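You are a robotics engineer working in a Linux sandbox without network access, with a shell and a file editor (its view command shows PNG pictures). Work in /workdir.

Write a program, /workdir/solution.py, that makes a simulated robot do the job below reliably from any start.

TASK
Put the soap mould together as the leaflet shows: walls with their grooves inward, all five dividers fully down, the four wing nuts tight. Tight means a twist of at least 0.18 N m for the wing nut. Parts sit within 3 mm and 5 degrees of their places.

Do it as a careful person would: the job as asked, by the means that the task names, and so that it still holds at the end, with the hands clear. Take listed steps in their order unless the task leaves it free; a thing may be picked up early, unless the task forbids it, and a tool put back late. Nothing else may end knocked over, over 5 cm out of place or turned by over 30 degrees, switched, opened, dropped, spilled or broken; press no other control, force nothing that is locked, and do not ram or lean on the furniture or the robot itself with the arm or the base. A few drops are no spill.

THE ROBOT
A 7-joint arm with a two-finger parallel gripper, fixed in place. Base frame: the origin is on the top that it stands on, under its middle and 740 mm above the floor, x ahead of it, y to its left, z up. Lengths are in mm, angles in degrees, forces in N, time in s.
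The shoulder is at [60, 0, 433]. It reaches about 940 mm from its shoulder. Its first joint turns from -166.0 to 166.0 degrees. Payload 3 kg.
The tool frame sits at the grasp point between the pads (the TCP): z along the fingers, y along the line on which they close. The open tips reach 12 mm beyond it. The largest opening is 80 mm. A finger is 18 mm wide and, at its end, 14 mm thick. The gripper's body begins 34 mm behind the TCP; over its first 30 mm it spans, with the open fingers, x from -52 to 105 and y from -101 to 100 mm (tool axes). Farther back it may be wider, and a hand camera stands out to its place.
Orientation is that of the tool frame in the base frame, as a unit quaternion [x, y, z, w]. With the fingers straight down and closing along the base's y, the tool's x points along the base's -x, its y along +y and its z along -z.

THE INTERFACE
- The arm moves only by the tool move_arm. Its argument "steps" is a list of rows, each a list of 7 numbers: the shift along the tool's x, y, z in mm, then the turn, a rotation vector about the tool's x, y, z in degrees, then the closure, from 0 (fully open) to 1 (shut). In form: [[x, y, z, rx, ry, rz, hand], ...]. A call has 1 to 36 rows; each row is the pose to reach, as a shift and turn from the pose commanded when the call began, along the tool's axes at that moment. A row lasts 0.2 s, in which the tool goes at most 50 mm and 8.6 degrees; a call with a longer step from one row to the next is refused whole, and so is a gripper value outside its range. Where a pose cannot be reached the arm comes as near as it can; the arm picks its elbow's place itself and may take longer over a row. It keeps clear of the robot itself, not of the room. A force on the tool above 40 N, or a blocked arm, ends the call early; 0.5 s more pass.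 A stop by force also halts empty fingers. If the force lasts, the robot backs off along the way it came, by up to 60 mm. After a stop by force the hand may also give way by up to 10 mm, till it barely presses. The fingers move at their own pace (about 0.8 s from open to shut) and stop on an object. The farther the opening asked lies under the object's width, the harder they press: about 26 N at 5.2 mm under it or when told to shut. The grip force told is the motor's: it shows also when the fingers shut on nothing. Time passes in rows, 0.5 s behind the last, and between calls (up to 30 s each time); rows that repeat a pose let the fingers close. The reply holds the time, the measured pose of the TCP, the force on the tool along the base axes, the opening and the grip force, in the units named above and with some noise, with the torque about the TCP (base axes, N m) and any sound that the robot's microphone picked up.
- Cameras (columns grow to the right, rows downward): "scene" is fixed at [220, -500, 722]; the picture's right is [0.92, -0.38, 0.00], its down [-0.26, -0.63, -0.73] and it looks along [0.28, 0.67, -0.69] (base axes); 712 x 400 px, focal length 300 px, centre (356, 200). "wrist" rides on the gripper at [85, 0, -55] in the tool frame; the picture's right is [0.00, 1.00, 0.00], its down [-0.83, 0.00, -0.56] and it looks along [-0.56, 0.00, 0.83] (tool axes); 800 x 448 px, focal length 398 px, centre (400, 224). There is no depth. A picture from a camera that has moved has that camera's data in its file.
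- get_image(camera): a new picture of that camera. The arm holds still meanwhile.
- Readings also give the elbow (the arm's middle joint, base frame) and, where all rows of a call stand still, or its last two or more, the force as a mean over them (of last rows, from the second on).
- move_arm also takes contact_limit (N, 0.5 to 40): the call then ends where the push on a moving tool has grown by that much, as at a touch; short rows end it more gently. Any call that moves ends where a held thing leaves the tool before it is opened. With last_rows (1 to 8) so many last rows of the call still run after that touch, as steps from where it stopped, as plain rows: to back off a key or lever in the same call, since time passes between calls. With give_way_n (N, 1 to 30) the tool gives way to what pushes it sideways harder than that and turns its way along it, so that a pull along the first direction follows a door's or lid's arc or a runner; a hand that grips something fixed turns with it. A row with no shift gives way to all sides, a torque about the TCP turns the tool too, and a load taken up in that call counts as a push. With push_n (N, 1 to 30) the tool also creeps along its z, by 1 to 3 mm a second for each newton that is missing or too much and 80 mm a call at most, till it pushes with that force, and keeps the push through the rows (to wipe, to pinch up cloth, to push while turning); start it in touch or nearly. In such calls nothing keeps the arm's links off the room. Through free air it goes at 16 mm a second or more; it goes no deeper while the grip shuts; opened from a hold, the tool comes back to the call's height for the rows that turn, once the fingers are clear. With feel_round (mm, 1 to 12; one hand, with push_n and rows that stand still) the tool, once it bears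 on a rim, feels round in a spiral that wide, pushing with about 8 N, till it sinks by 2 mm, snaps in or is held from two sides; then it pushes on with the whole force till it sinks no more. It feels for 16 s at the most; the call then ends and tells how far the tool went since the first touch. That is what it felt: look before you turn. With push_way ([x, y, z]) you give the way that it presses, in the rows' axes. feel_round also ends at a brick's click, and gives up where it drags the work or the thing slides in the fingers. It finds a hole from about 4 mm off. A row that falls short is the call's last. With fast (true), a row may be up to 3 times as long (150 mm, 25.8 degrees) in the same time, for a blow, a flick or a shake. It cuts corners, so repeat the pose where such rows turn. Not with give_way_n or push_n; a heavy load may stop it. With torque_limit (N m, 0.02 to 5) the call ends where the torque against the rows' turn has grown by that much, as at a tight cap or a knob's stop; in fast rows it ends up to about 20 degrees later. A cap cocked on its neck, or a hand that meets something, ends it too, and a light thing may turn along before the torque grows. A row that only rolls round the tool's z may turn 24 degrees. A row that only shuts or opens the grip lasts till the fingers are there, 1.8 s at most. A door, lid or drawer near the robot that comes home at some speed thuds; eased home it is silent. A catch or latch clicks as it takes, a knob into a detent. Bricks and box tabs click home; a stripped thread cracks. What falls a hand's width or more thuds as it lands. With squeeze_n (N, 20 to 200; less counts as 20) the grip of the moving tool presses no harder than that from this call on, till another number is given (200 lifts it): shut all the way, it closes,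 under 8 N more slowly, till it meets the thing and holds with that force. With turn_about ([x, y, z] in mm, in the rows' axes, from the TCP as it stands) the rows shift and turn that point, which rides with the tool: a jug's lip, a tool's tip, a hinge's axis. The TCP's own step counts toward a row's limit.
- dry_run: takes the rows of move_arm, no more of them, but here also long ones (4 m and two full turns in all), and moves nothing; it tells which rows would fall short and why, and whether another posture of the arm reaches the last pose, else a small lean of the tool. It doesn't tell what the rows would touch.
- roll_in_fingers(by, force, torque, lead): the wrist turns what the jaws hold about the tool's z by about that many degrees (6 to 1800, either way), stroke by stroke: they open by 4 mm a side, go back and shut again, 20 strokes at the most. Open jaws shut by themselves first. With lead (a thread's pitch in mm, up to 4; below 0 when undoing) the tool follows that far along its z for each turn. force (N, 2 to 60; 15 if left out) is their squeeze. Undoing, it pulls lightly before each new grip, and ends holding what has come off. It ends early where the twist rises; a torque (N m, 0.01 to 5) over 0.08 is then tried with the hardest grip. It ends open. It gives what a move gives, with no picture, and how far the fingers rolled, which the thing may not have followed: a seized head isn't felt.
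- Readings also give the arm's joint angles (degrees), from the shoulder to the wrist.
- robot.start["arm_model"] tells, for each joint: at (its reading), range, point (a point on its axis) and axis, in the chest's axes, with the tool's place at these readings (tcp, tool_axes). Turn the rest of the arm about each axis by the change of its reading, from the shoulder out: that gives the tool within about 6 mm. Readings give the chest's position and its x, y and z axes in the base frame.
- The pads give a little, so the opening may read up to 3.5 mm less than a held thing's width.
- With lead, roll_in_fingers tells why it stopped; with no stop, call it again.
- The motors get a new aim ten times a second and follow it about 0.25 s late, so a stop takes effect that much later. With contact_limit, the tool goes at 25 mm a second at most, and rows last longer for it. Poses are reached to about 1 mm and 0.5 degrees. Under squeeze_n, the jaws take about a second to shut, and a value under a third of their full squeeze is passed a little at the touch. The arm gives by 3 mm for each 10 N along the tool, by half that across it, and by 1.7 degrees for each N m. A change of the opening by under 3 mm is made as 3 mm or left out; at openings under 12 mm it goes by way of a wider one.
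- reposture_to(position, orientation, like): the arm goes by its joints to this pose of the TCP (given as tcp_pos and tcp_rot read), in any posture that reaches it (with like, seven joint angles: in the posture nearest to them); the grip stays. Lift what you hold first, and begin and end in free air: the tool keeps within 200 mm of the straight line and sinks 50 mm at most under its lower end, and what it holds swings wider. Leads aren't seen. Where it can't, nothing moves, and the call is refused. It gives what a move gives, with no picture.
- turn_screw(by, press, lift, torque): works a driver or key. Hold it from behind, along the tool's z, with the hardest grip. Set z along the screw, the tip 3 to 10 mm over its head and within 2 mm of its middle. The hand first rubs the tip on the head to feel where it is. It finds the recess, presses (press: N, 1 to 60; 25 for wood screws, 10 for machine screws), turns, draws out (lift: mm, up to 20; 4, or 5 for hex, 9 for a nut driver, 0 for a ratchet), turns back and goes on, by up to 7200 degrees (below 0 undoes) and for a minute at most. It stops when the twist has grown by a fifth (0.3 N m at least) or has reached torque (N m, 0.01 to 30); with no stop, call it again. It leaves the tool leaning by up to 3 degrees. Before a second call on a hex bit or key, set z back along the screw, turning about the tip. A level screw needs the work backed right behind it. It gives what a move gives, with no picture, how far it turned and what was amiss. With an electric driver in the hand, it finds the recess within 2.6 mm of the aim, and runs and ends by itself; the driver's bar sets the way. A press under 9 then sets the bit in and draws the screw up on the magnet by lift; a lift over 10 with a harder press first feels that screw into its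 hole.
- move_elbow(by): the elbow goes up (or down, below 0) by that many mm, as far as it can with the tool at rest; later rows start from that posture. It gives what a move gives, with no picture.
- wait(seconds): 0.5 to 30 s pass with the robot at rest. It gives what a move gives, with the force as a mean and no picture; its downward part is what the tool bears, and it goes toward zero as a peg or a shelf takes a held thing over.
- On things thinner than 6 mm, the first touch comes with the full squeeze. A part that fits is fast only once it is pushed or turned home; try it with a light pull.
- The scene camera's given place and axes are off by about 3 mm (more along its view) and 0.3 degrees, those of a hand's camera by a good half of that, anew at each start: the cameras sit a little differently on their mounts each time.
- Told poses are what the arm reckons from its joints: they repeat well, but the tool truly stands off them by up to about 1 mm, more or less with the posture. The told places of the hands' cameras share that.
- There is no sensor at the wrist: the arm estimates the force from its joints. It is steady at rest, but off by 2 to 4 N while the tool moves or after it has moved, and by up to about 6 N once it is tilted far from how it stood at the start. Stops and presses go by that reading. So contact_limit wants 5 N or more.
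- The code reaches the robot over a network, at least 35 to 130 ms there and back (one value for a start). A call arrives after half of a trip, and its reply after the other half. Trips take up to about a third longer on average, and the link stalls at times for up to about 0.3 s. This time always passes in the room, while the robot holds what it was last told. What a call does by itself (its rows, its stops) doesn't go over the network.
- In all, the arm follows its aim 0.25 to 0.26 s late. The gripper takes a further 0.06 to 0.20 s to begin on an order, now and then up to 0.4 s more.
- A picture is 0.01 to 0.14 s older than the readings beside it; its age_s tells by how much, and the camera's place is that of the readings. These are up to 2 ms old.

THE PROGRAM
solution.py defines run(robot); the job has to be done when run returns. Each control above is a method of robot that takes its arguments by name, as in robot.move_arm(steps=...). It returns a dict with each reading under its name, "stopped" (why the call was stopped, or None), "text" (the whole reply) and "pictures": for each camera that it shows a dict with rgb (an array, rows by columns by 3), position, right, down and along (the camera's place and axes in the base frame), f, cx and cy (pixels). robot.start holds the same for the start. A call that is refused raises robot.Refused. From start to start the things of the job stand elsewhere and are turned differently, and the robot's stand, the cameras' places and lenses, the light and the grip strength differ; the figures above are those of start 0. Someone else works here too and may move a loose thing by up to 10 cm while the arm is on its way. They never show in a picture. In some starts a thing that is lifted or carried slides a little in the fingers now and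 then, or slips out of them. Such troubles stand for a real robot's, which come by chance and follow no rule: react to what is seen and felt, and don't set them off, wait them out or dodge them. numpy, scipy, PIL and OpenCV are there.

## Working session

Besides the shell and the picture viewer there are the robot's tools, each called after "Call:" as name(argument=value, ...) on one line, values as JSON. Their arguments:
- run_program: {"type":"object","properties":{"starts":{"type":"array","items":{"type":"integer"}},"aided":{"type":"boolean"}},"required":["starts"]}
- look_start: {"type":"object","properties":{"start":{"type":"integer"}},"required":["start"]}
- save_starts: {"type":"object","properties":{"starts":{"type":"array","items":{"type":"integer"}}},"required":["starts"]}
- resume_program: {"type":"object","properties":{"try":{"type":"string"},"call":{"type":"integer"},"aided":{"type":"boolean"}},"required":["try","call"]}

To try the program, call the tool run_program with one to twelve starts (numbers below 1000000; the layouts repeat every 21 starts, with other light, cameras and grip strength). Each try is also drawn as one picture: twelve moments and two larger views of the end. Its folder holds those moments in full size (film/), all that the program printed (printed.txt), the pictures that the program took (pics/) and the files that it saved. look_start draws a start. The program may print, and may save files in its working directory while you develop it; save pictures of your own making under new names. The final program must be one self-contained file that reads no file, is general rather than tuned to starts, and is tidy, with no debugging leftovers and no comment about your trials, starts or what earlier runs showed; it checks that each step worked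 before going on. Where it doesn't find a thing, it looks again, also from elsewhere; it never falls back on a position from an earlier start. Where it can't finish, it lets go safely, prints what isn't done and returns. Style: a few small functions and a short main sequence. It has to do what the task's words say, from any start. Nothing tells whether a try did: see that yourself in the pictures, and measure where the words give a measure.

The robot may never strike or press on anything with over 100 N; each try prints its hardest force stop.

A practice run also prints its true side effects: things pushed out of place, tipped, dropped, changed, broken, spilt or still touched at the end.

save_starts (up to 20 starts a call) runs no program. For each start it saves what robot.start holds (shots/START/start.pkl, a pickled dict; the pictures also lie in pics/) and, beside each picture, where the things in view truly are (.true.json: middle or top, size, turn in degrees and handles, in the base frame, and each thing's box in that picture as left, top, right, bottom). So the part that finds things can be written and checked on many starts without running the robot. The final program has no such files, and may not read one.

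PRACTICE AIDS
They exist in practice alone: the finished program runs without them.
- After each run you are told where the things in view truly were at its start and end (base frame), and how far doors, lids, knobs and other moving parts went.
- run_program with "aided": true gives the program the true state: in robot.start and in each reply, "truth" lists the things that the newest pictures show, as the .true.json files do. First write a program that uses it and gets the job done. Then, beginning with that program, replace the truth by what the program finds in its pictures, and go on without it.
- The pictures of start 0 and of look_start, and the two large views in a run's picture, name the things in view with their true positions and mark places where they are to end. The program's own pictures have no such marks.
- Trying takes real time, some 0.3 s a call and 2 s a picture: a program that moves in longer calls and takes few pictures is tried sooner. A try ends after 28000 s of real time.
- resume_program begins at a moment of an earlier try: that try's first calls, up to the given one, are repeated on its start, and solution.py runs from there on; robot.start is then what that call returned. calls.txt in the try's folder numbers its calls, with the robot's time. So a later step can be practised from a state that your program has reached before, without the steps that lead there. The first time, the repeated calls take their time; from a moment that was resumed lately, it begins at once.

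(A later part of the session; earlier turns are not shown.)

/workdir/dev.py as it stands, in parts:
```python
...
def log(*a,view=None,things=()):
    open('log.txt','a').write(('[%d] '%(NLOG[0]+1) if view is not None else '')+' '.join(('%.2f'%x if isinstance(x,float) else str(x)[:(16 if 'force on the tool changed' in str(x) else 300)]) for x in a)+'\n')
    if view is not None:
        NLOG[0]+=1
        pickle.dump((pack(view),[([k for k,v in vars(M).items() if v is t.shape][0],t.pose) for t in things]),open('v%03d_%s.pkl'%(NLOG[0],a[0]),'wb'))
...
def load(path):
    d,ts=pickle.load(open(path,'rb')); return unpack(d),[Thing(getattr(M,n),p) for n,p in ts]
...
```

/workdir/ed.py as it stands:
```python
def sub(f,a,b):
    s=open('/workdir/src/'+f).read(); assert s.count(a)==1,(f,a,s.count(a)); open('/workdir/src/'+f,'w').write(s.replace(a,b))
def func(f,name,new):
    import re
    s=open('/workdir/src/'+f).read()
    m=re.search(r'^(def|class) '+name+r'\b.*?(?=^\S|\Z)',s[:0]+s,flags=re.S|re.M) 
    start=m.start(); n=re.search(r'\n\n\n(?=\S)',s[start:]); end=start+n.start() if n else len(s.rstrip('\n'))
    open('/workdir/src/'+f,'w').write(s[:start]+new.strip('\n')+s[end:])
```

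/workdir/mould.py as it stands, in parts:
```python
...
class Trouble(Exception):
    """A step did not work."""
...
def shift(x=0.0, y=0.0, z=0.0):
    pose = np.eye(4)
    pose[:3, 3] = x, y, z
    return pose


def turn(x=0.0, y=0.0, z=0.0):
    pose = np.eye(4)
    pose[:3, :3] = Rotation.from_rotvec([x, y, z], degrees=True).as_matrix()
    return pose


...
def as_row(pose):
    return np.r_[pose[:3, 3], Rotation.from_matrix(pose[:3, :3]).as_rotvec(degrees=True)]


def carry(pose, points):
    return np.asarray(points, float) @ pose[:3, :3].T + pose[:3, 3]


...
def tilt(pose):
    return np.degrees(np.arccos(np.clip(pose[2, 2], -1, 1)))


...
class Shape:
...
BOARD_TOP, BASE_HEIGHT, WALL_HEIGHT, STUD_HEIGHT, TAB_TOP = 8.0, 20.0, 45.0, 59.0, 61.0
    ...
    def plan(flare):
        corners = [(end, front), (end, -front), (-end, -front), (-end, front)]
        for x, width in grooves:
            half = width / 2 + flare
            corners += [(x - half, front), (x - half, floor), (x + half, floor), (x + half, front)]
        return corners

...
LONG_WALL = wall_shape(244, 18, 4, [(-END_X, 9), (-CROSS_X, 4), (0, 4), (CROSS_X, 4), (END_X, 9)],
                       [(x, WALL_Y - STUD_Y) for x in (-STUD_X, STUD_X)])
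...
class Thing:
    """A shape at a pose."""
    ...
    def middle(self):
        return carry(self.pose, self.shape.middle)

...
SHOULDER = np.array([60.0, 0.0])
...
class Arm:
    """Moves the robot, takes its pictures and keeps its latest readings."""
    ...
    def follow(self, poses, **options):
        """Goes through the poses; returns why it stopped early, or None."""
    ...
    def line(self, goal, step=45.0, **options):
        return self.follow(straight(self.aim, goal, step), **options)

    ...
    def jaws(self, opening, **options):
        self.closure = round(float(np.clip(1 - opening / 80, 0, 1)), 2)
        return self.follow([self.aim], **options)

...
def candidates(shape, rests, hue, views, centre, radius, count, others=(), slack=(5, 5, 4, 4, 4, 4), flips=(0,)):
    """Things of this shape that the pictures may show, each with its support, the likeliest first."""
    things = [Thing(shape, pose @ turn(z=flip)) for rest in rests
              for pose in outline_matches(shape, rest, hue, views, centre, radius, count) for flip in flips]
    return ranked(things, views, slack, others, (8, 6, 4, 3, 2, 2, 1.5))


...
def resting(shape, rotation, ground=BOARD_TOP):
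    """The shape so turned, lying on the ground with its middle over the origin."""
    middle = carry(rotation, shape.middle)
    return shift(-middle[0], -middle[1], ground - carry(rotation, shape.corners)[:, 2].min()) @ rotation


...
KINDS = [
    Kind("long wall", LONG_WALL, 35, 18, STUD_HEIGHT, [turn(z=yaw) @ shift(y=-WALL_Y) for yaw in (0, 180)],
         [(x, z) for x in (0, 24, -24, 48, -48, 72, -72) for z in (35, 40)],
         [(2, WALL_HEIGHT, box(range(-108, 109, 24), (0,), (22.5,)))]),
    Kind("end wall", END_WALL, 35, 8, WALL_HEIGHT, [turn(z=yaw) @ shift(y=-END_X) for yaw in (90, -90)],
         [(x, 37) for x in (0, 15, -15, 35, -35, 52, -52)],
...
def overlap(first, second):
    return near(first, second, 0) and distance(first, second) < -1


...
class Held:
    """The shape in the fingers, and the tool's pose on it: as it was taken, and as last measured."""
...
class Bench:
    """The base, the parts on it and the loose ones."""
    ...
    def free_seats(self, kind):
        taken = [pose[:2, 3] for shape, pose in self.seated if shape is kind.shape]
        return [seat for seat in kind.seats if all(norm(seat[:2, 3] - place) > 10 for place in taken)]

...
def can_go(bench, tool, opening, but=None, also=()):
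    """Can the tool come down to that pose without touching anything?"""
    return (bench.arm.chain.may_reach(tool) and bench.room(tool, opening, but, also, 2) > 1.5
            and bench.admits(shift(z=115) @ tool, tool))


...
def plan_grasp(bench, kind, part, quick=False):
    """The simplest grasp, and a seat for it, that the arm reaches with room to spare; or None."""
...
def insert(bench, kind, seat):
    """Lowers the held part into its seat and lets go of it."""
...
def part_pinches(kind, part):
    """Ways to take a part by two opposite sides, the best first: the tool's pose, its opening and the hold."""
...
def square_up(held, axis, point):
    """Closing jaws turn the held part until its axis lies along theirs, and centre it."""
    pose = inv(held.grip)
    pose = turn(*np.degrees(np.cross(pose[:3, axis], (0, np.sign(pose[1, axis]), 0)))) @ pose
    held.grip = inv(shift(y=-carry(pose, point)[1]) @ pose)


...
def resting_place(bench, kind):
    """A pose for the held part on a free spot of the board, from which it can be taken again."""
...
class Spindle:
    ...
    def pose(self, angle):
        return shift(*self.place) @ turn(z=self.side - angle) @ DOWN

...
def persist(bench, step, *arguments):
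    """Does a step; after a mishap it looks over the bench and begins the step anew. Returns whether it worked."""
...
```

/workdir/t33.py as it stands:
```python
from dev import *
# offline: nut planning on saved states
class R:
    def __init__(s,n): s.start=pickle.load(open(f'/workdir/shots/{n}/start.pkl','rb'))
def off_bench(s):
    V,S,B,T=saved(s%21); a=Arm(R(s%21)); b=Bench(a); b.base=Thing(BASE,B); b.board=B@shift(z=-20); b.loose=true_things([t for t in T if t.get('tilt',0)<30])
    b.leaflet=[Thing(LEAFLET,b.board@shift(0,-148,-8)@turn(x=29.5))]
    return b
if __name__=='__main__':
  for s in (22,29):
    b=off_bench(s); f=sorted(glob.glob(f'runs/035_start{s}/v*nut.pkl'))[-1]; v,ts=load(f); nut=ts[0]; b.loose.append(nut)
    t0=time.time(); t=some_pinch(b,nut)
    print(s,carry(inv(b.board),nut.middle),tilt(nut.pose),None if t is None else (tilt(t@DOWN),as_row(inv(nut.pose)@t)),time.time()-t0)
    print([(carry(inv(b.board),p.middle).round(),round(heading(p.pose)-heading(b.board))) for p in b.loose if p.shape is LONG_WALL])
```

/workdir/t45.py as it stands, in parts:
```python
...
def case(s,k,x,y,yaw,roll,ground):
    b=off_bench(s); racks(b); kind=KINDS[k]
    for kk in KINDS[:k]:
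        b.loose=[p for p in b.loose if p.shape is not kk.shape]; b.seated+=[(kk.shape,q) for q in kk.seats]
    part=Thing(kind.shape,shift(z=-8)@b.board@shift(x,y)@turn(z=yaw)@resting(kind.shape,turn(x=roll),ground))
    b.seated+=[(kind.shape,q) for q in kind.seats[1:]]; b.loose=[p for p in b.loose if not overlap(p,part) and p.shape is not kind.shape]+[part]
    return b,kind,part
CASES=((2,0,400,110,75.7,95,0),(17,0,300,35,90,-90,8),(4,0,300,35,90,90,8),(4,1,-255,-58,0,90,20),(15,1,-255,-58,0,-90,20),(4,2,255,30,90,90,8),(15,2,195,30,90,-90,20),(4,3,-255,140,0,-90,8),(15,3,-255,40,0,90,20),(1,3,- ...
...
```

```bash
cd /workdir && sed -n 165,186p runs/037_start38/log.txt | cut -c1-220; ls runs/037_start38 | head -20; cat runs/037_start38/printed.txt | cut -c1-600
```

```text
pick 0.00 -45.12
[35] again 0.62 [ 0.42 -1.59  1.79]
touch 0.40 [ 0.31  0.36 -0.7  -0.01 -0.16 -0.41]
pinched 11.90 40.90
set down 0.37 0.18 [-150.    164.95    9.54]
low 70.65 16 34
[36] nut 0.58 (array([ -0.57,   0.37, -10.44]), np.float64(1.5129778424483133), np.float64(-0.02617619276354744))
[37] pregrasp long wall 0.76 [ 0.76 -0.95  0.    0.04 -0.06 -0.02]
closed 18.20 41.60 [-1.2 -2.4 -0.1] [-0.07 -0.31  0.22  0.12  0.    0.12]
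TROUBLE place the arm was stopped: stopped in row 8: the held thing left the tool; the commanded pose is now the measured one 1171.00 [819.6 174.2 150. ] 0.00
follow 0.68 [550.04 144.91  27.24   0.1   -0.06  -0.08]
found long wall [(np.float64(0.73), 91, 300.0, 35.0, 8.0), (np.float64(0.68), 1, 347.0, 33.0, 23.0)]
found end wall [(np.float64(0.68), 0, -257.0, -78.0, 21.0), (np.float64(0.67), 0, -257.0, -30.0, 21.0)]
found long divider [(np.float64(0.71), 0, 217.0, 35.0, 29.0), (np.float64(0.7), 0, 172.0, 35.0, 29.0)]
found cross divider [(np.float64(0.72), 0, -257.0, 109.0, 29.0), (np.float64(0.71), 0, -257.0, 64.0, 29.0), (np.float64(0.68), 0, -257.0, 19.0, 29.0)]
mount [-1.51  0.61  0.16 -0.09 -0.11 -0.06] [549.96 144.95  27.16   0.06  -0.05  -0.07]
speck 0.68 [ 26.57 151.16   4.47] 0.55
speck 0.66 [-149.53  167.09    4.54] 0.95
speck 0.66 [-100.44  151.39    4.52] 0.78
speck 0.66 [169.39 181.04   4.43] 0.56
TROUBLE place no way to grip the long wall 1207.80 [497.2 224.9 208.3] 79.50
follow 0.68 [549.83 144.95  26.99   0.08   0.    -0.12]
calls.txt
film
film.png
log.txt
pics
printed.txt
solution.py
v001_nut.pkl
v002_again.pkl
v003_nut.pkl
v004_again.pkl
v005_nut.pkl
v006_again.pkl
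v007_nut.pkl
v008_again.pkl
v009_nut.pkl
v010_again.pkl
v011_nut.pkl
v012_again.pkl
v013_nut.pkl
Not done: the long walls, the end walls, the long dividers, the cross dividers, the wing nuts (no way to grip the long wall).
```

```bash
cd /workdir && cat > t44.py <<'E'
from t45 import *
def chain(b,kind,part):
    for step in range(4):
        t0=time.time(); plan=plan_grasp(b,kind,part)
        if plan: print('   take',as_row(plan[0].grip)[:3],'lean %.0f'%tilt(plan[0].way(part)[2]@DOWN),'%.1fs'%(time.time()-t0)); return
        got=next(((t,o,h) for t,o,h in part_pinches(kind,part) if can_go(b,t,o,part)),None)
        if got is None: print('   NO PINCH %.1fs'%(time.time()-t0)); return
        t,o,h=got; t1=time.time(); b.loose.remove(part); b.held=Held(kind.shape,inv(part.pose)@t); g0=b.held.grip; square_up(b.held,h[0],h[2]); b.arm.pose=t; b.arm.opening=h[1]
        try: pose=resting_place(b,kind)
        except Trouble as e: print('   ',e,time.time()-t1); return
        old=part; part=Thing(kind.shape,pose); b.loose.append(part)
        print('   pinch',h[0],h[2],'open %.0f lean %.0f'%(o,tilt(t@DOWN)),'turn %.0f'%norm(as_row(inv(g0)@b.held.grip)[3:]),'%.1fs'%(t1-t0),'->',carry(inv(b.board),part.middle),pose[2,:3],'lean %.0f'%tilt(pose@b.held.grip@DOWN),'%.1fs'%(time.time()-t1),flush=True)
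if __name__=='__main__':
  for c in CASES:
    b,kind,part=case(*c); print(c,kind.name,part.middle,flush=True); chain(b,kind,part)
E
time python t44.py
```

```text
(2, 0, 400, 110, 75.7, 95, 0) long wall [900.   5.  11.]
   pinch 2 [-108.    0.   22.] open 64 lean 32 turn 20 0.5s -> [120. 140. 122.] [-1.  0.  0.] lean 61 0.6s
   take [-24.   0.  35.] lean 90 0.1s
(17, 0, 300, 35, 90, -90, 8) long wall [850. 180.  17.]
   pinch 2 [-108.    0.   22.] open 57 lean 31 turn 8 0.2s -> [  0. 140. 122.] [-1.  0.  0.] lean 60 0.3s
   take [ 0.  0. 35.] lean 90 0.0s
(4, 0, 300, 35, 90, 90, 8) long wall [686. 516.  17.]
    there is no free spot for the long wall 6.5588157176971436
(4, 1, -255, -58, 0, 90, 20) end wall [360.  58.  24.]
   pinch 2 [ 0.  0. 22.] open 57 lean 36 turn 8 0.3s -> [ 60. 140.  66.] [1. 0. 0.] lean 55 0.3s
   take [ 0.  0. 37.] lean 90 0.0s
(15, 1, -255, -58, 0, -90, 20) end wall [  58. -289.   24.]
   pinch 2 [ 0.  0. 22.] open 57 lean 36 turn 8 0.3s -> [-30. 190.  66.] [1. 0. 0.] lean 55 3.2s
   take [35.  0. 37.] lean 72 0.2s
(4, 2, 255, 30, 90, 90, 8) long divider [658. 481.  10.]
   pinch 2 [24.  0. 30.] open 73 lean 0 turn 0 0.0s -> [150. 165.   2.] [0. 1. 0.] lean 0 0.3s
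   pinch 0 [24.  0. 53.] open 34 lean 30 turn 0 0.0s -> [ 30. 115.  30.] [0. 0. 1.] lean 60 0.1s
   take [24.  0. 50.] lean 0 0.2s
(15, 2, 195, 30, 90, -90, 20) long divider [ 438. -545.   22.]
   pinch 0 [-24.   0.  53.] open 34 lean 0 turn 0 0.1s -> [ 90. 165.   2.] [ 0. -1.  0.] lean 0 0.1s
   pinch 0 [24.  0. 53.] open 34 lean 45 turn 0 0.0s -> [150. 165.  30.] [0. 0. 1.] lean 45 0.3s
   take [ 0.  0. 37.] lean 0 0.0s
(4, 3, -255, 140, 0, -90, 8) cross divider [220. 198.  10.]
   pinch 2 (0, 0, 30.5) open 73 lean 20 turn 0 0.2s -> [-180.  165.    2.] [ 0. -1.  0.] lean 20 0.5s
   pinch 0 (0, 0, 53) open 34 lean 45 turn 0 0.0s -> [  0. 165.  30.] [0. 0. 1.] lean 45 0.3s
   take [ 0.  0. 50.] lean 0 0.0s
(15, 3, -255, 40, 0, 90, 20) cross divider [ 127. -219.   22.]
   pinch 0 (0, 0, 53) open 34 lean 45 turn 0 0.0s -> [ -0. 165.  30.] [0. 0. 1.] lean 45 0.6s
   take [ 0.  0. 50.] lean 0 0.0s
(1, 3, -255, 40, 0, 40, 8) cross divider [375.  29.  32.]
   pinch 0 (0, 0, 53) open 34 lean 5 turn 0 0.2s -> [  0. 115.  30.] [0. 0. 1.] lean 45 0.1s
   take [ 0.  0. 50.] lean 0 0.1s
real	0m18.170s
user	0m17.894s
sys	0m0.162s
```

```bash
cd /workdir && python - <<'E'
from ed import *
func('ee_survey.py','find_parts','''
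def likely_rests(kind):
    """Groups of ways in which a part may rest, from the usual to the rare."""
    def rolled(angles, grounds):
        return [resting(kind.shape, turn(x=side * angle), ground) for angle in angles for ground in grounds for side in (1, -1)]
    on_ends = [resting(kind.shape, turn(y=angle)) for angle in (90, -90) if kind.is_wall]
    heights = BOARD_TOP + np.array([12, BASE_HEIGHT, BASE_HEIGHT + WALL_HEIGHT])
    return [[shift(z=BOARD_TOP)], rolled([90], [BOARD_TOP]), on_ends + rolled([72, 50, 25], [BOARD_TOP]), rolled([90], heights)]


def find_parts(bench, kind, views):
    """Adds the loose parts of this kind to the bench, however they rest."""
    wanted, found, chosen = len(bench.free_seats(kind)), [], []
    for rests in likely_rests(kind):
        if sum(score > 0.55 for _, score in chosen) == wanted:
            break
        others = bench.things + [part for part, score in chosen if score > 0.6]
        slack = (5, 5, 4, 10, 4, 4) if found else (5, 5, 4, 4, 4, 4)
        found += candidates(kind.shape, rests, kind.hue, views, bench.board[:3, 3], 500, 3 * wanted + 2 * (not found),
                            others, slack, flips=(0, 180) if kind.is_wall else (0,))
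        chosen = []
        for part, score in sorted(found, key=lambda pair: -pair[1]):
            others = bench.things + [other for other, _ in chosen]
            if len(chosen) < wanted and score > 0.4 and not any(overlap(part, other) for other in others):
                chosen.append((part, score))
    log("found", kind.name, [(round(float(score), 2), round(tilt(part.pose)), *carry(inv(bench.board), part.middle).round().tolist()) for part, score in chosen])
    bench.loose += [part for part, _ in chosen]
''')
E
cat >> dev.py <<'E'
def layout(robot):
    return int(np.argmin([norm(np.array(pickle.load(open(f'/workdir/shots/{n}/start.pkl','rb'))['tcp_pos'])-robot.start['tcp_pos']) for n in range(21)]))
E
python - <<'E'
import pickle
for n in range(21): print(n,pickle.load(open(f'/workdir/shots/{n}/start.pkl','rb'))['tcp_pos'],end='; ')
print()
E
grep -l "start" runs/03[5-9]*/solution.py | head -3; cat runs/039_start*/solution.py | head -30; head -3 runs/037_start4[2-3]/calls.txt | cut -c1-200
```

```text
0 [514.7, 157.1, 308.3]; 1 [316.0, -358.5, 271.6]; 2 [447.3, 138.8, 297.5]; 3 [493.1, -189.8, 301.3]; 4 [236.8, 423.5, 260.3]; 5 [483.8, 281.4, 278.2]; 6 [362.9, 354.1, 356.5]; 7 [175.0, 368.8, 317.9]; 8 [243.2, 497.9, 301.1]; 9 [421.4, 240.6, 359.2]; 10 [481.3, -61.3, 309.7]; 11 [458.5, 320.8, 318.3]; 12 [453.7, -171.9, 339.8]; 13 [454.4, 326.9, 300.5]; 14 [472.1, -110.8, 286.3]; 15 [196.1, -431.1, 301.1]; 16 [483.4, 39.7, 334.7]; 17 [229.7, 429.4, 327.8]; 18 [512.1, -72.1, 357.4]; 19 [494.0, 183.6, 318.9]; 20 [527.9, 5.4, 340.3]; 
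runs/038_start45/solution.py
runs/039_start45/solution.py
import sys; sys.path.insert(0,'/workdir')
from dev import *
def run(robot):
    a=Arm(Resumed(robot,45)); a.closure=1.0
    vm,tm=load(glob.glob('/workdir/runs/037_start45/v082_*')[0])
    goal=tm[0].pose@turn(z=90)@inv(tm[-1].pose)@vm.tool
    def say(n,st): print(n,str(st)[:60],as_row(inv(goal)@a.pose),a.force,a.opening)
    a.go(shift(z=49)@goal)
    say('a',a.follow([shift(z=h)@goal for h in (47,45,43,41,39,25)],contact_limit=10))
    for h in (20,17,15,13,11,9,7,5,3,1,0,-1,-2,-3):
        st=a.follow([shift(z=h)@goal]); say(h,st)
        if st: break
    a.jaws(15); a.go(shift(z=60)@goal)
    v=a.look(); v.mount=vm.mount; log('after',view=v,things=tm[:-1]+[Thing(CROSS_DIVIDER,tm[0].pose@turn(z=90))])
==> runs/037_start42/calls.txt <==
1 0.8 s move_arm
2 1.6 s move_arm
3 2.4 s move_arm

==> runs/037_start43/calls.txt <==
1 0.8 s move_arm
2 1.6 s move_arm
3 2.5 s move_arm
```

```bash
cd /workdir && cat > scen_drop.py <<'E'
import sys; sys.path.insert(0,'/workdir')
from dev import *
DROP={'long wall':0.6,'end wall':1,'long divider':1,'cross divider':1}
def run(robot):
    rng=np.random.default_rng(int(robot.start['pictures']['wrist']['rgb'].sum())%100000)
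    todo={k for k,p in DROP.items() if rng.random()<p}
    take0=M.take
    def take(bench,kind,part,grasp):
        take0(bench,kind,part,grasp)
        if kind.name in todo:
            todo.remove(kind.name); a=bench.arm
            roll,dx,dy=rng.choice([-1,1])*rng.uniform(5,22),rng.uniform(-10,10),rng.uniform(-15,15)
            if kind.shape is LONG_WALL: roll=abs(roll)*np.sign(part.pose[:2,1]@(part.middle[:2]-SHOULDER))
            p=a.pose@inv(bench.held.grip)
            a.line(p@shift(dx,dy,20)@turn(x=roll)@shift(z=-25)@bench.held.grip); a.jaws(40); a.follow([a.aim]*3)
            log('INJECTED',kind.name,roll,dx,dy); bench.held=None
            raise Trouble('injected')
    M.take=take
    bench=Bench(Arm(robot))
    for kind in KINDS:
        while bench.free_seats(kind):
            if not persist(bench,place,kind):
                print('FAILED',kind.name,bench.trouble); return
    print('OK')
E
cp scen_drop.py solution.py; python -c "import solution"
```

```text
(no output)
```

Call:
run_program(starts=[2,0,1,5,8,15])

```text
start 2: the program ran to its end; ended at 556 s after 230 calls; force stops 0; side effects: none; picture: runs/041_start2/film.png
truly, at the start (base frame, mm): long wall middle [900.0, 5.0, 13.0], turned 79.0 degrees; end wall middle [245.0, -137.0, 31.0], turned 180.0 degrees; long wall middle [776.0, -34.0, 31.0], turned -83.0 degrees; end wall middle [245.0, -185.0, 31.0], turned 180.0 degrees; long divider middle [718.0, -75.0, 39.0], turned -90.0 degrees; long divider middle [673.0, -75.0, 39.0], turned -90.0 degrees; cross divider middle [245.0, -89.0, 39.0], turned 180.0 degrees; cross divider middle [245.0, -44.0, 39.0], turned 180.0 degrees; cross divider middle [245.0, 1.0, 39.0], turned 180.0 degrees; wing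 nut middle [510.0, 75.0, 14.0], turned 83.0 degrees; wing nut middle [707.0, 71.0, 13.0], turned -121.0 degrees; wing nut middle [640.0, 77.0, 13.0], turned 102.0 degrees; wing nut middle [439.0, 34.0, 13.0], turned -115.0 degrees; soap mould board middle [500.0, -50.0, 10.0], turned 180.0 degrees; mould base middle [500.0, -105.0, 48.0], turned 180.0 degrees
truly, at the end (base frame, mm): long wall middle [915.0, 1.0, 9.0], turned 85.0 degrees; end wall middle [245.0, -137.0, 31.0], turned -180.0 degrees; long wall middle [500.0, -177.0, 51.0], turned 0.0 degrees; end wall middle [245.0, -185.0, 31.0], turned -180.0 degrees; long divider middle [718.0, -75.0, 39.0], turned -90.0 degrees; long divider middle [673.0, -75.0, 39.0], turned -90.0 degrees; cross divider middle [245.0, -89.0, 39.0], turned -180.0 degrees; cross divider middle [245.0, -44.0, 39.0], turned -180.0 degrees; cross divider middle [245.0, 1.0, 39.0], turned -180.0 degrees; wing nut middle [439.0, 34.0, 13.0], turned -115.0 degrees; soap mould board middle [500.0, -50.0, 10.0], turned -180.0 degrees; mould base middle [500.0, -105.0, 48.0], turned -180.0 degrees
FAILED long wall a long wall is missing or cannot be gripped

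start 0: the program ran to its end; ended at 643 s after 306 calls; force stops 0; side effects: none; picture: runs/041_start0/film.png
truly, at the start (base frame, mm): long wall middle [874.0, -16.0, 29.0], turned 123.0 degrees; end wall middle [245.0, -137.0, 31.0], turned -180.0 degrees; long wall middle [770.0, -75.0, 31.0], turned -90.0 degrees; end wall middle [245.0, -185.0, 31.0], turned -180.0 degrees; long divider middle [718.0, -75.0, 39.0], turned -90.0 degrees; long divider middle [673.0, -75.0, 39.0], turned -90.0 degrees; cross divider middle [245.0, -89.0, 39.0], turned 180.0 degrees; cross divider middle [245.0, -44.0, 39.0], turned -180.0 degrees; cross divider middle [245.0, 1.0, 39.0], turned -180.0 degrees; wing nut middle [402.0, 22.0, 14.0], turned 172.0 degrees; wing nut middle [365.0, 58.0, 13.0], turned -124.0 degrees; wing nut middle [595.0, 63.0, 13.0], turned -171.0 degrees; soap mould board middle [500.0, -50.0, 10.0], turned -180.0 degrees; mould base middle [500.0, -105.0, 48.0], turned -180.0 degrees
truly, at the end (base frame, mm): long wall middle [501.0, -33.0, 51.0], turned -180.0 degrees; end wall middle [402.0, -106.0, 51.0], turned -90.0 degrees; long wall middle [501.0, -177.0, 51.0], turned 0.0 degrees; end wall middle [599.0, -105.0, 51.0], turned 90.0 degrees; long divider middle [720.0, -75.0, 39.0], turned -90.0 degrees; long divider middle [702.0, -84.0, 34.0], turned -89.0 degrees; cross divider middle [245.0, -89.0, 39.0], turned -180.0 degrees; cross divider middle [245.0, -44.0, 39.0], turned -180.0 degrees; cross divider middle [245.0, 1.0, 39.0], turned -180.0 degrees; wing nut middle [403.0, 21.0, 14.0], turned 172.0 degrees; wing nut middle [365.0, 58.0, 13.0], turned -124.0 degrees; wing nut middle [595.0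, 63.0, 13.0], turned -171.0 degrees; soap mould board middle [500.0, -50.0, 10.0], turned -180.0 degrees; mould base middle [500.0, -105.0, 48.0], turned 180.0 degrees; leaflet middle [531.0, -426.0, 133.0], turned -175.0 degrees
FAILED long divider a long divider is missing or cannot be gripped

start 1: the program ran to its end; ended at 552 s after 257 calls; force stops 0; side effects: none; picture: runs/041_start1/film.png
truly, at the start (base frame, mm): long wall middle [750.0, -429.0, 31.0], turned 36.0 degrees; end wall middle [324.0, -22.0, 31.0], turned 135.0 degrees; long wall middle [739.0, -350.0, 31.0], turned -135.0 degrees; end wall middle [290.0, -56.0, 31.0], turned 135.0 degrees; long divider middle [702.0, -313.0, 39.0], turned -135.0 degrees; long divider middle [670.0, -281.0, 39.0], turned -135.0 degrees; cross divider middle [358.0, 11.0, 39.0], turned 135.0 degrees; cross divider middle [390.0, 43.0, 39.0], turned 135.0 degrees; cross divider middle [421.0, 75.0, 39.0], turned 135.0 degrees; wing nut middle [787.0, -166.0, 14.0], turned -76.0 degrees; wing nut middle [806.0, -223.0, 14.0], turned 138.0 degrees; wing nut middle [624.0, -46.0, 13.0], turned -74.0 degrees; leaflet middle [295.0, -365.0, 133.0], turned 124.0 degrees; mould base middle [527.0, -180.0, 48.0], turned 135.0 degrees; soap mould board middle [566.0, -141.0, 10.0], turned 135.0 degrees
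truly, at the end (base frame, mm): long wall middle [578.0, -129.0, 51.0], turned 135.0 degrees; end wall middle [382.0, -36.0, 28.0], turned 136.0 degrees; long wall middle [477.0, -231.0, 51.0], turned -45.0 degrees; end wall middle [597.0, -249.0, 51.0], turned 45.0 degrees; long divider middle [702.0, -313.0, 39.0], turned -135.0 degrees; long divider middle [670.0, -281.0, 39.0], turned -135.0 degrees; cross divider middle [359.0, 13.0, 39.0], turned 135.0 degrees; cross divider middle [390.0, 43.0, 39.0], turned 135.0 degrees; cross divider middle [421.0, 75.0, 39.0], turned 135.0 degrees; wing nut middle [787.0, -165.0, 14.0], turned -76.0 degrees; wing nut middle [805.0, -223.0, 14.0], turned 138.0 degrees; wing nut middle [749.0, -101.0, 12.0], turned 94.0 degrees; wing nut middle [624.0, -46.0, 13.0], turned -74.0 degrees; soap mould board middle [566.0, -141.0, 10.0], turned 135.0 degrees; mould base middle [527.0, -180.0, 48.0], turned 135.0 degrees; leaflet middle [295.0, -365.0, 133.0], turned 124.0 degrees
FAILED end wall a place cannot be looked at

start 5: the program ran to its end; ended at 934 s after 478 calls; force stops 0; side effects: none; picture: runs/041_start5/film.png
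truly, at the start (base frame, mm): long wall middle [909.0, -79.0, 31.0], turned 71.0 degrees; end wall middle [295.0, -87.0, 31.0], turned 180.0 degrees; long wall middle [820.0, -25.0, 31.0], turned -90.0 degrees; end wall middle [295.0, -135.0, 31.0], turned 180.0 degrees; long divider middle [768.0, -25.0, 39.0], turned -90.0 degrees; long divider middle [723.0, -25.0, 39.0], turned -90.0 degrees; cross divider middle [295.0, -39.0, 39.0], turned 180.0 degrees; cross divider middle [295.0, 6.0, 39.0], turned -180.0 degrees; cross divider middle [295.0, 51.0, 39.0], turned -180.0 degrees; wing nut middle [714.0, 139.0, 14.0], turned 131.0 degrees; wing nut middle [652.0, 108.0, 14.0], turned 75.0 degrees; wing nut middle [555.0, 110.0, 13.0], turned 92.0 degrees; wing nut middle [419.0, 103.0, 13.0], turned -52.0 degrees; soap mould board middle [550.0, 0.0, 10.0], turned -180.0 degrees; mould base middle [550.0, -55.0, 48.0], turned 180.0 degrees
truly, at the end (base frame, mm): long wall middle [551.0, 17.0, 51.0], turned -180.0 degrees; end wall middle [649.0, -55.0, 51.0], turned 90.0 degrees; long wall middle [550.0, -127.0, 51.0], turned 0.0 degrees; end wall middle [452.0, -55.0, 51.0], turned -90.0 degrees; long divider middle [550.0, -77.0, 59.0], turned 180.0 degrees; long divider middle [551.0, -33.0, 59.0], turned 180.0 degrees; cross divider middle [502.0, -54.0, 59.0], turned -90.0 degrees; cross divider middle [550.0, -55.0, 59.0], turned -90.0 degrees; cross divider middle [598.0, -55.0, 59.0], turned -90.0 degrees; wing nut middle [714.0, 140.0, 14.0], turned 131.0 degrees; wing nut middle [652.0, 107.0, 14.0], turned 75.0 degrees; wing nut middle [555.0, 110.0, 13.0], turned 92.0 degrees; wing nut middle [419.0, 103.0, 13.0], turned -52.0 degrees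; mould base middle [550.0, -55.0, 48.0], turned -180.0 degrees; soap mould board middle [550.0, 0.0, 10.0], turned -180.0 degrees; leaflet middle [590.0, -373.0, 133.0], turned 172.0 degrees
OK

start 8: the program ran to its end; ended at 922 s after 423 calls; force stops 0; side effects: none; picture: runs/041_start8/film.png
truly, at the start (base frame, mm): long wall middle [853.0, 245.0, 31.0], turned 104.0 degrees; end wall middle [245.0, 163.0, 31.0], turned 180.0 degrees; long wall middle [770.0, 225.0, 31.0], turned -90.0 degrees; end wall middle [245.0, 115.0, 31.0], turned 180.0 degrees; long divider middle [718.0, 225.0, 39.0], turned -90.0 degrees; long divider middle [673.0, 225.0, 39.0], turned -90.0 degrees; cross divider middle [245.0, 211.0, 39.0], turned 180.0 degrees; cross divider middle [245.0, 256.0, 39.0], turned -180.0 degrees; cross divider middle [245.0, 301.0, 39.0], turned -180.0 degrees; wing nut middle [397.0, 369.0, 14.0], turned -162.0 degrees; wing nut middle [600.0, 319.0, 14.0], turned 161.0 degrees; wing nut middle [386.0, 323.0, 13.0], turned 32.0 degrees; wing nut middle [517.0, 391.0, 13.0], turned -177.0 degrees
truly, at the end (base frame, mm): long wall middle [500.0, 124.0, 51.0], turned 0.0 degrees; end wall middle [599.0, 195.0, 51.0], turned 90.0 degrees; long wall middle [500.0, 268.0, 51.0], turned 180.0 degrees; end wall middle [402.0, 197.0, 51.0], turned -90.0 degrees; long divider middle [720.0, 225.0, 39.0], turned -90.0 degrees; long divider middle [699.0, 232.0, 40.0], turned -89.0 degrees; cross divider middle [245.0, 211.0, 39.0], turned -180.0 degrees; cross divider middle [245.0, 256.0, 39.0], turned -180.0 degrees; cross divider middle [245.0, 301.0, 39.0], turned -180.0 degrees; wing nut middle [396.0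, 369.0, 14.0], turned -162.0 degrees; wing nut middle [601.0, 319.0, 14.0], turned 161.0 degrees; wing nut middle [386.0, 323.0, 13.0], turned 32.0 degrees; wing nut middle [517.0, 391.0, 13.0], turned -177.0 degrees; soap mould board middle [500.0, 250.0, 10.0], turned -180.0 degrees; mould base middle [500.0, 195.0, 48.0], turned 180.0 degrees; leaflet middle [507.0, -79.0, 133.0], turned 170.0 degrees
FAILED long divider a long divider is missing or cannot be gripped

start 15: the program ran to its end; ended at 515 s after 245 calls; force stops 0; side effects: none; picture: runs/041_start15/film.png
truly, at the start (base frame, mm): long wall middle [614.0, -617.0, 30.0], turned -166.0 degrees; end wall middle [76.0, -270.0, 31.0], turned 135.0 degrees; long wall middle [492.0, -597.0, 31.0], turned -135.0 degrees; end wall middle [43.0, -304.0, 31.0], turned 135.0 degrees; long divider middle [455.0, -561.0, 39.0], turned -135.0 degrees; long divider middle [423.0, -529.0, 39.0], turned -135.0 degrees; cross divider middle [110.0, -236.0, 39.0], turned 135.0 degrees; cross divider middle [142.0, -204.0, 39.0], turned 135.0 degrees; cross divider middle [174.0, -172.0, 39.0], turned 135.0 degrees; wing nut middle [516.0, -416.0, 14.0], turned 132.0 degrees; wing nut middle [378.0, -251.0, 14.0], turned 41.0 degrees; wing nut middle [384.0, -302.0, 13.0], turned 177.0 degrees; wing nut middle [437.0, -333.0, 13.0], turned -144.0 degrees; mould base middle [279.0, -428.0, 48.0], turned 135.0 degrees; soap mould board middle [318.0, -389.0, 10.0], turned 135.0 degrees; leaflet middle [62.0, -676.0, 133.0], turned 138.0 degrees
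truly, at the end (base frame, mm): long wall middle [331.0, -377.0, 51.0], turned 135.0 degrees; end wall middle [137.0, -289.0, 26.0], turned 135.0 degrees; long wall middle [229.0, -479.0, 51.0], turned -45.0 degrees; end wall middle [350.0, -498.0, 51.0], turned 45.0 degrees; long divider middle [455.0, -561.0, 39.0], turned -135.0 degrees; long divider middle [423.0, -529.0, 39.0], turned -135.0 degrees; cross divider middle [112.0, -235.0, 39.0], turned 135.0 degrees; cross divider middle [142.0, -204.0, 39.0], turned 135.0 degrees; cross divider middle [174.0, -172.0, 39.0], turned 135.0 degrees; wing nut middle [516.0, -415.0, 14.0], turned 132.0 degrees; wing nut middle [378.0, -251.0, 14.0], turned 41.0 degrees; wing nut middle [384.0, -302.0, 13.0], turned 177.0 degrees; wing nut middle [437.0, -333.0, 13.0], turned -144.0 degrees; mould base middle [280.0, -428.0, 48.0], turned 135.0 degrees; soap mould board middle [318.0, -389.0, 10.0], turned 135.0 degrees; leaflet middle [62.0, -676.0, 133.0], turned 138.0 degrees
FAILED end wall a place cannot be looked at
```

```bash
cd /workdir; cat > brief.py <<'E'
import sys,glob,re
skip=('speck','marks','mould','held ','follow','mount','base','closed','pregrasp','seated','down 0','touch','low ','nut ','stud','started','twists','set down')
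for d in sorted(glob.glob(f'runs/{sys.argv[1]}*')):
    print('==',d); seen=set()
    for i,l in enumerate(open(d+'/log.txt').read().split('\n')):
        b=re.sub(r'^\[\d+\] ','',l)
        if b.startswith(skip) or not b: continue
        if b.startswith('found'):
            odd=[x for x in eval(b[b.index('['):]) if x[1]>5 or x[0]<0.55]
            if not odd: continue
            l=b[:b.index('[')]+str(odd)
        key=re.sub(r'[-\d. ]+','',l)
        if b.startswith(('found','TROUBLE','fallen')) and 'injected' not in b and key in seen and len(sys.argv)<3: continue
        if 'INJ' in b: seen=set()
        seen.add(key)
        print(i+1,re.sub(r'the arm was stopped: stopped in row|; the commanded pose is now the measured one|\.0\b','',re.sub(' +',' ',l))[:150])
E
python brief.py 041; cat show.py
```

```text
== runs/041_start0
34 INJECTED end wall -11.36 -4.39 3.81
35 TROUBLE place injected 155.40 [ 339.7 -142.6 151.1] 40.00
38 found end wall [(0.56, 89, -179, -44, 20)]
39 found long divider [(0.53, 0, 219, 31, 28)]
56 [20] fallen end wall 0.80 [ 0.15 0.91 44.91 -0.14 -179.9 -0.3 ] 89.65
59 hold 2 [ 0. 0. 22.5] 57.00 30.00 [ -0.73 -7.66 22.55 34.21 106.99 106.99]
60 [23] again 0.81 [-0.33 -0.11 -0.25]
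62 pinched 44.60 25.30
63 [24] swung 0.66 [-0.27 -0.04 0.02 0.3 -0.24 -0.29]
64 place [ 60. 140. 66.] [-1. 0. -0.] 54.80
65 [25] swung 0.69 [ 0.03 0.09 -0.01 -0.06 0.01 -0.13]
66 lowered [ 2.38 -0.98 -1.97 0.1 0.3 -0.04] [-1.6 0.3 1.6]
79 INJECTED long divider -16.66 -6.30 -8.28
80 TROUBLE place injected 354.20 [676.6 -82.4 150.5] 40.00
85 found cross divider [(0.54, 0, -254, 16, 32), (0.52, 0, -254, 106, 32)]
93 TROUBLE place a long divider is missing or cannot be gripped 391.90 [442.3 -21.4 213.1] 79.90
98 found cross divider [(0.52, 0, -253, 16, 32), (0.51, 0, -254, 61, 32), (0.49, 0, -254, 106, 31)]
== runs/041_start1
34 INJECTED end wall -12.67 4.93 1.27
35 TROUBLE place injected 159.50 [355.9 -61.7 150.6] 40.00
38 found end wall [(0.52, 15, -371, -320, 19)]
39 found long divider [(0.53, 0, 221, 27, 30)]
56 TROUBLE place a place cannot be looked at 266.50 [ 595.9 -250.7 144.7] 20.00
61 found cross divider [(0.41, 0, -254, 60, 29)]
== runs/041_start15
3 found long wall [(0.62, 6, 370, 105, 23)]
34 down 1 stopped in row 6 [ 0.76 -0.23 -58.9 -0.05 -0.06 -0.04] [-1.5 2.2 -2.5]
38 down 2 stopped in row 1 [ 0.4 -0.22 -0.21 0.1 -0.27 -0.17] [-0.4 1.3 0.9]
42 INJECTED end wall -15.38 -0.79 -3.39
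43 TROUBLE place injected 165.60 [ 117.4 -307.7 150.2] 40.00
46 found end wall [(0.49, 105, -366, 17, 67)]
47 found long divider [(0.54, 1, 218, 33, 31)]
48 found cross divider [(0.4, 2, -254, 23, 32)]
64 TROUBLE place a place cannot be looked at 250.10 [ 349.5 -497.2 144.6] 20.00
80 found cross divider [(0.52, 0, -254, 64, 35), (0.48, 0, -254, 109, 34), (0.4, 0, -254, 23, 34)]
91 found cross divider [(0.49, 1, -253, 109, 34), (0.44, 3, -255, 22, 33)]
97 [24] fallen end wall 0.67 [ 0.01 -0.52 -0.55 0.31 0.1 -0.21] 48.79
100 TROUBLE place a end wall is missing or cannot be gripped 431.10 [ 83.9 -321.2 186.2] 80.00
== runs/041_start2
3 found long wall [(0.76, 95, 401, 109, 5)]
22 [7] fallen long wall 0.74 [ 0.6 -0.39 -0.1 0.03 -0.08 -0.08] 95.04
25 hold 2 [-84. 0. 22.5] 70.20 46.04 [-86.14 9.76 21.18 60.6 19.98 44.83]
26 [10] again 0.77 [-0.08 0.38 0.08]
28 pinched 0.00 21.00
29 TROUBLE place the fingers missed a part 124.50 [882.2 -79.1 32.8] 0.00
43 TROUBLE place a long wall is missing or cannot be gripped 205.10 [859.7 32.6 168.9] 79.50
== runs/041_start5
14 INJECTED long wall 17.92 9.56 -11.86
15 TROUBLE place injected 84.20 [804.8 -34.7 147. ] 40.00
48 INJECTED end wall -18.54 4.08 0.36
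49 TROUBLE place injected 244.20 [360.2 -90.7 150. ] 40.00
50 REPOSTURE [-162.4 19.1 156.5 138.1 -9. 94. -1.1] [ -7.42 -17.55 0. 138.38 -4.35 93.09 -6.94]
54 found long divider [(0.54, 0, 218, 28, 29)]
55 found cross divider [(0.53, 0, -255, 107, 33)]
83 INJECTED long divider 9.79 -0.45 12.22
84 TROUBLE place injected 411.50 [711.2 -25.1 150. ] 40.00
88 found long divider [(0.54, 72, 159, 29, 13), (0.54, 71, 159, 29, 13)]
89 found cross divider [(0.5, 0, -255, 107, 34)]
95 TROUBLE place a place cannot be looked at 445.10 [493.3 28.6 206.2] 79.90
116 [34] fallen long divider 0.59 [ 0.56 -0.72 0.03 -0.67 -0.02 -0.22] 70.72
119 hold 0 [24. 0. 53.] 34.00 25.00 [ 23.97 7.22 55. 100.37 -100.37 42.31]
120 [37] again 0.79 [-0.42 -0.04 -0.14]
122 pinched 27.40 28.30
123 [38] swung 0.74 [-0.71 0.14 0.46 0.21 0.16 -0.98]
124 place [ 30. 115. 30.5] [-0. 0. 1.] 45.57
125 [39] swung 0.63 [ 0.36 -0.05 -0.3 0.21 -0.02 0.26]
126 lowered [ 0.03 -0.2 -0.33 0.13 -0.1 -0.09] [ 0. -1.5 -2.5]
139 INJECTED cross divider 11.29 6.22 2.48
140 TROUBLE place injected 670.90 [356.5 -41.4 164.1] 40.00
145 found cross divider [(0.54, 104, -232, -6, 13), (0.53, 0, -255, 62, 34), (0.52, 0, -255, 107, 34)]
173 [59] fallen cross divider 0.81 [ 0.3 -1.17 0.3 -0.13 0.05 0.32] 104.02
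176 hold 2 [43. 0. 22.] 56.00 14.02 [ 43.3 8.99 19.75 -2.1 -126.32 126.32]
177 [62] again 0.78 [ 0.48 0.63 -0.56]
179 pinched 42.90 28.20
180 [63] swung 0.68 [ 0.1 -0.13 0.52 -0.74 0.26 -1.18]
181 place [240. 40. 1.5] [ 0. 1. -0.] 1.78
182 [64] swung 0.76 [-0.02 -0.03 0. -0.11 0.07 0.05]
183 lowered [-0.44 -0.33 -3.05 -0.2 0.04 0.22] [ 1.3 0.1 -1.1]
187 hold 0 (0, 0, 53) 34.00 15.00 [ 0.01 12.75 48.64 80.64 -80.64 61.16]
188 [68] again 0.84 [-0. 0.57 -0.47]
190 pinched 26.60 27.40
191 [69] swung 0.72 [-0.33 -0.07 0.58 -0.14 -0.05 0.17]
192 place [ 60. 115. 30.5] [-0. 0. 1.] 74.77
193 [70] swung 0.81 [ 0.05 0. -0.04 -0.02 0.06 -0.03]
194 lowered [ 0.27 -0.08 -0.13 0.15 0.17 -0.02] [-0.2 0.4 -3.1]
== runs/041_start8
4 found end wall [(0.57, 12, -359, -48, 23)]
6 found cross divider [(0.54, 2, -255, 13, 35)]
14 INJECTED long wall 19.26 -5.89 3.69
15 TROUBLE place injected 86.10 [769.6 229.7 147. ] 40.10
17 found long wall [(0.76, 90, 298, 30, 8)]
36 [8] fallen long wall 0.74 [ 0.48 0.02 -0.74 -0.45 -0.16 -0.03] 90.71
39 hold 2 [84. 0. 22.5] 57.00 35.01 [ 85.01 -7.79 22.4 33.87 -107.25 -107.25]
40 [11] again 0.85 [-0.39 0.01 -1.72]
42 pinched 44.90 31.40
43 [12] swung 0.82 [ 1.65 -0.89 -0.86 -11.6 -0.44 -7.9 ]
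44 place [ -0. 140. 122.] [ 1. 0. -0.] 54.94
45 [13] swung 0.86 [ 0.31 -0.02 -0.35 0.02 -0.07 -0.06]
46 lowered [ 1.44 -0.42 0.39 -0.4 -0.32 -0.04] [-1.3 -2.4 5.3]
48 TROUBLE place the long wall is not where it was 252.70 [500.5 216.4 178. ] 34.00
62 hold 2 [108. 0. 22.5] 57.00 0.02 [112.8 -0. 22.5 69.26 -69.32 -69.32]
63 [18] again 0.74 [-0.83 0.09 -1.26]
65 pinched 44.90 32.00
66 [19] swung 0.85 [-1.07 -0. 0.95 -0.27 -0.12 0.19]
67 place [ -0. 140. 122.] [ 1. 0. -0.] 0.31
68 [20] swung 0.85 [ 0.08 -0.01 -0.05 -0.02 0.01 0.13]
69 lowered [ 0.14 -0.34 1.35 0.03 -0.01 0.14] [ 1.2 -0.3 3.3]
82 INJECTED end wall -6.54 7.75 7.52
83 TROUBLE place injected 421.20 [270.8 161.2 148.8] 40.10
86 found end wall [(0.59, 6, -259, -30, 30)]
88 found cross divider [(0.43, 1, -257, 59, 28)]
116 INJECTED long divider -20.51 1.23 -0.53
117 TROUBLE place injected 581.30 [668. 226.5 149.2] 40.10
121 found long divider [(0.4, 70, 208, 33, 16)]
122 found cross divider [(0.41, 2, -257, 13, 27)]
128 [41] fallen long divider 0.25 [ 0.97 -1.31 -0.22 1.21 -0.15 0.39] 66.38
131 TROUBLE place the long divider is not where it was 662.20 [761.6 200.1 191.1] 79.90
136 found cross divider [(0.41, 1, -256, 59, 28), (0.41, 2, -257, 14, 27)]
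142 TROUBLE place a long divider is missing or cannot be gripped 701.70 [445.3 282.7 210.5] 79.90
from dev import *
d=sys.argv[1]; fs=sorted(glob.glob(f'runs/{d}*/v*.pkl')); sel=[int(x) for x in sys.argv[4:]] or range(1,len(fs)+1)
ims=[]
for k in sel:
    v,ts=load(fs[k-1]); im=overlay(v,ts[-1:],int(sys.argv[2]),int(sys.argv[3]) or None,others=ts[:-1]); cv2.putText(im,os.path.basename(fs[k-1])[:-4],(5,15),0,.5,(0,255,255),1); ims.append(im)
sheet(ims,min(len(ims),max(1,1600//ims[0].shape[1])))
```

```bash
cd /workdir && head -9 runs/041_start8/log.txt | cut -c1-200; sed -n 35,42p runs/041_start0/log.txt | cut -c1-200; ls runs/041_start8/pics | head -8; ls runs/041_start8/pics | wc -l; cat $(ls runs/041_start8/pics/*.json | sed -n 5p); grep -n get_image runs/041_start8/calls.txt | head -14
```

```text
base 0.71 [500.11 198.73  28.16   0.02   0.     0.15]
follow 0.50 [502.26 196.21  30.2    0.03   0.07   0.12]
found long wall [(0.79, 0, 271.0, 26.0, 24.0), (0.75, 0, 353.0, 45.0, 24.0)]
found end wall [(0.67, 1, -255.0, -83.0, 27.0), (0.57, 12, -359.0, -48.0, 23.0)]
found long divider [(0.73, 0, 218.0, 26.0, 32.0), (0.73, 0, 174.0, 26.0, 32.0)]
found cross divider [(0.62, 1, -255.0, 103.0, 32.0), (0.61, 0, -255.0, 58.0, 32.0), (0.54, 2, -255.0, 13.0, 35.0)]
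mount [-0.02 -1.59  1.    0.1  -0.17  0.19] [500.16 194.6   28.    -0.02   0.05   0.01]
speck 0.65 [-101.77  166.27    4.79] 99.01
speck 0.67 [ 98.09 114.74   4.81] 98.60
TROUBLE place injected 155.40 [ 339.7 -142.6  151.1] 40.00
follow 0.59 [ 500.2  -104.94   27.55    0.01    0.26    0.03]
found long wall []
found end wall [(0.57, 1, -253.0, -79.0, 23.0), (0.56, 89, -179.0, -44.0, 20.0)]
found long divider [(0.57, 1, 174.0, 31.0, 28.0), (0.53, 0, 219.0, 31.0, 28.0)]
found cross divider [(0.55, 0, -253.0, 16.0, 32.0), (0.55, 0, -254.0, 61.0, 32.0), (0.55, 1, -254.0, 106.0, 32.0)]
mount [ 1.27 -0.4   3.32  0.04 -0.1  -0.25] [ 499.9  -104.51   28.     -0.06    0.17   -0.02]
speck 0.57 [-97.22 124.52   4.15] 99.93
000_scene.json
000_scene.png
000_wrist.json
000_wrist.png
005_scene.json
005_scene.png
007_wrist.json
007_wrist.png
246
{"position": [279.8, 198.2, 509.4], "right": [0.0004, 1.0, 0.0028], "down": [1.0, -0.0004, 0.0012], "along": [0.0012, 0.0028, -1.0], "f": 397.8, "cx": 400.0, "cy": 224.0, "age_s": 0.04}5:5 3.6 s get_image
7:7 6.8 s get_image
9:9 11.7 s get_image
11:11 13.9 s get_image
13:13 15.8 s get_image
15:15 17.4 s get_image
17:17 19.3 s get_image
20:20 26.3 s get_image
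22:22 30.1 s get_image
24:24 32.0 s get_image
27:27 38.0 s get_image
31:31 73.4 s get_image
44:44 94.5 s get_image
46:46 96.6 s get_image
```

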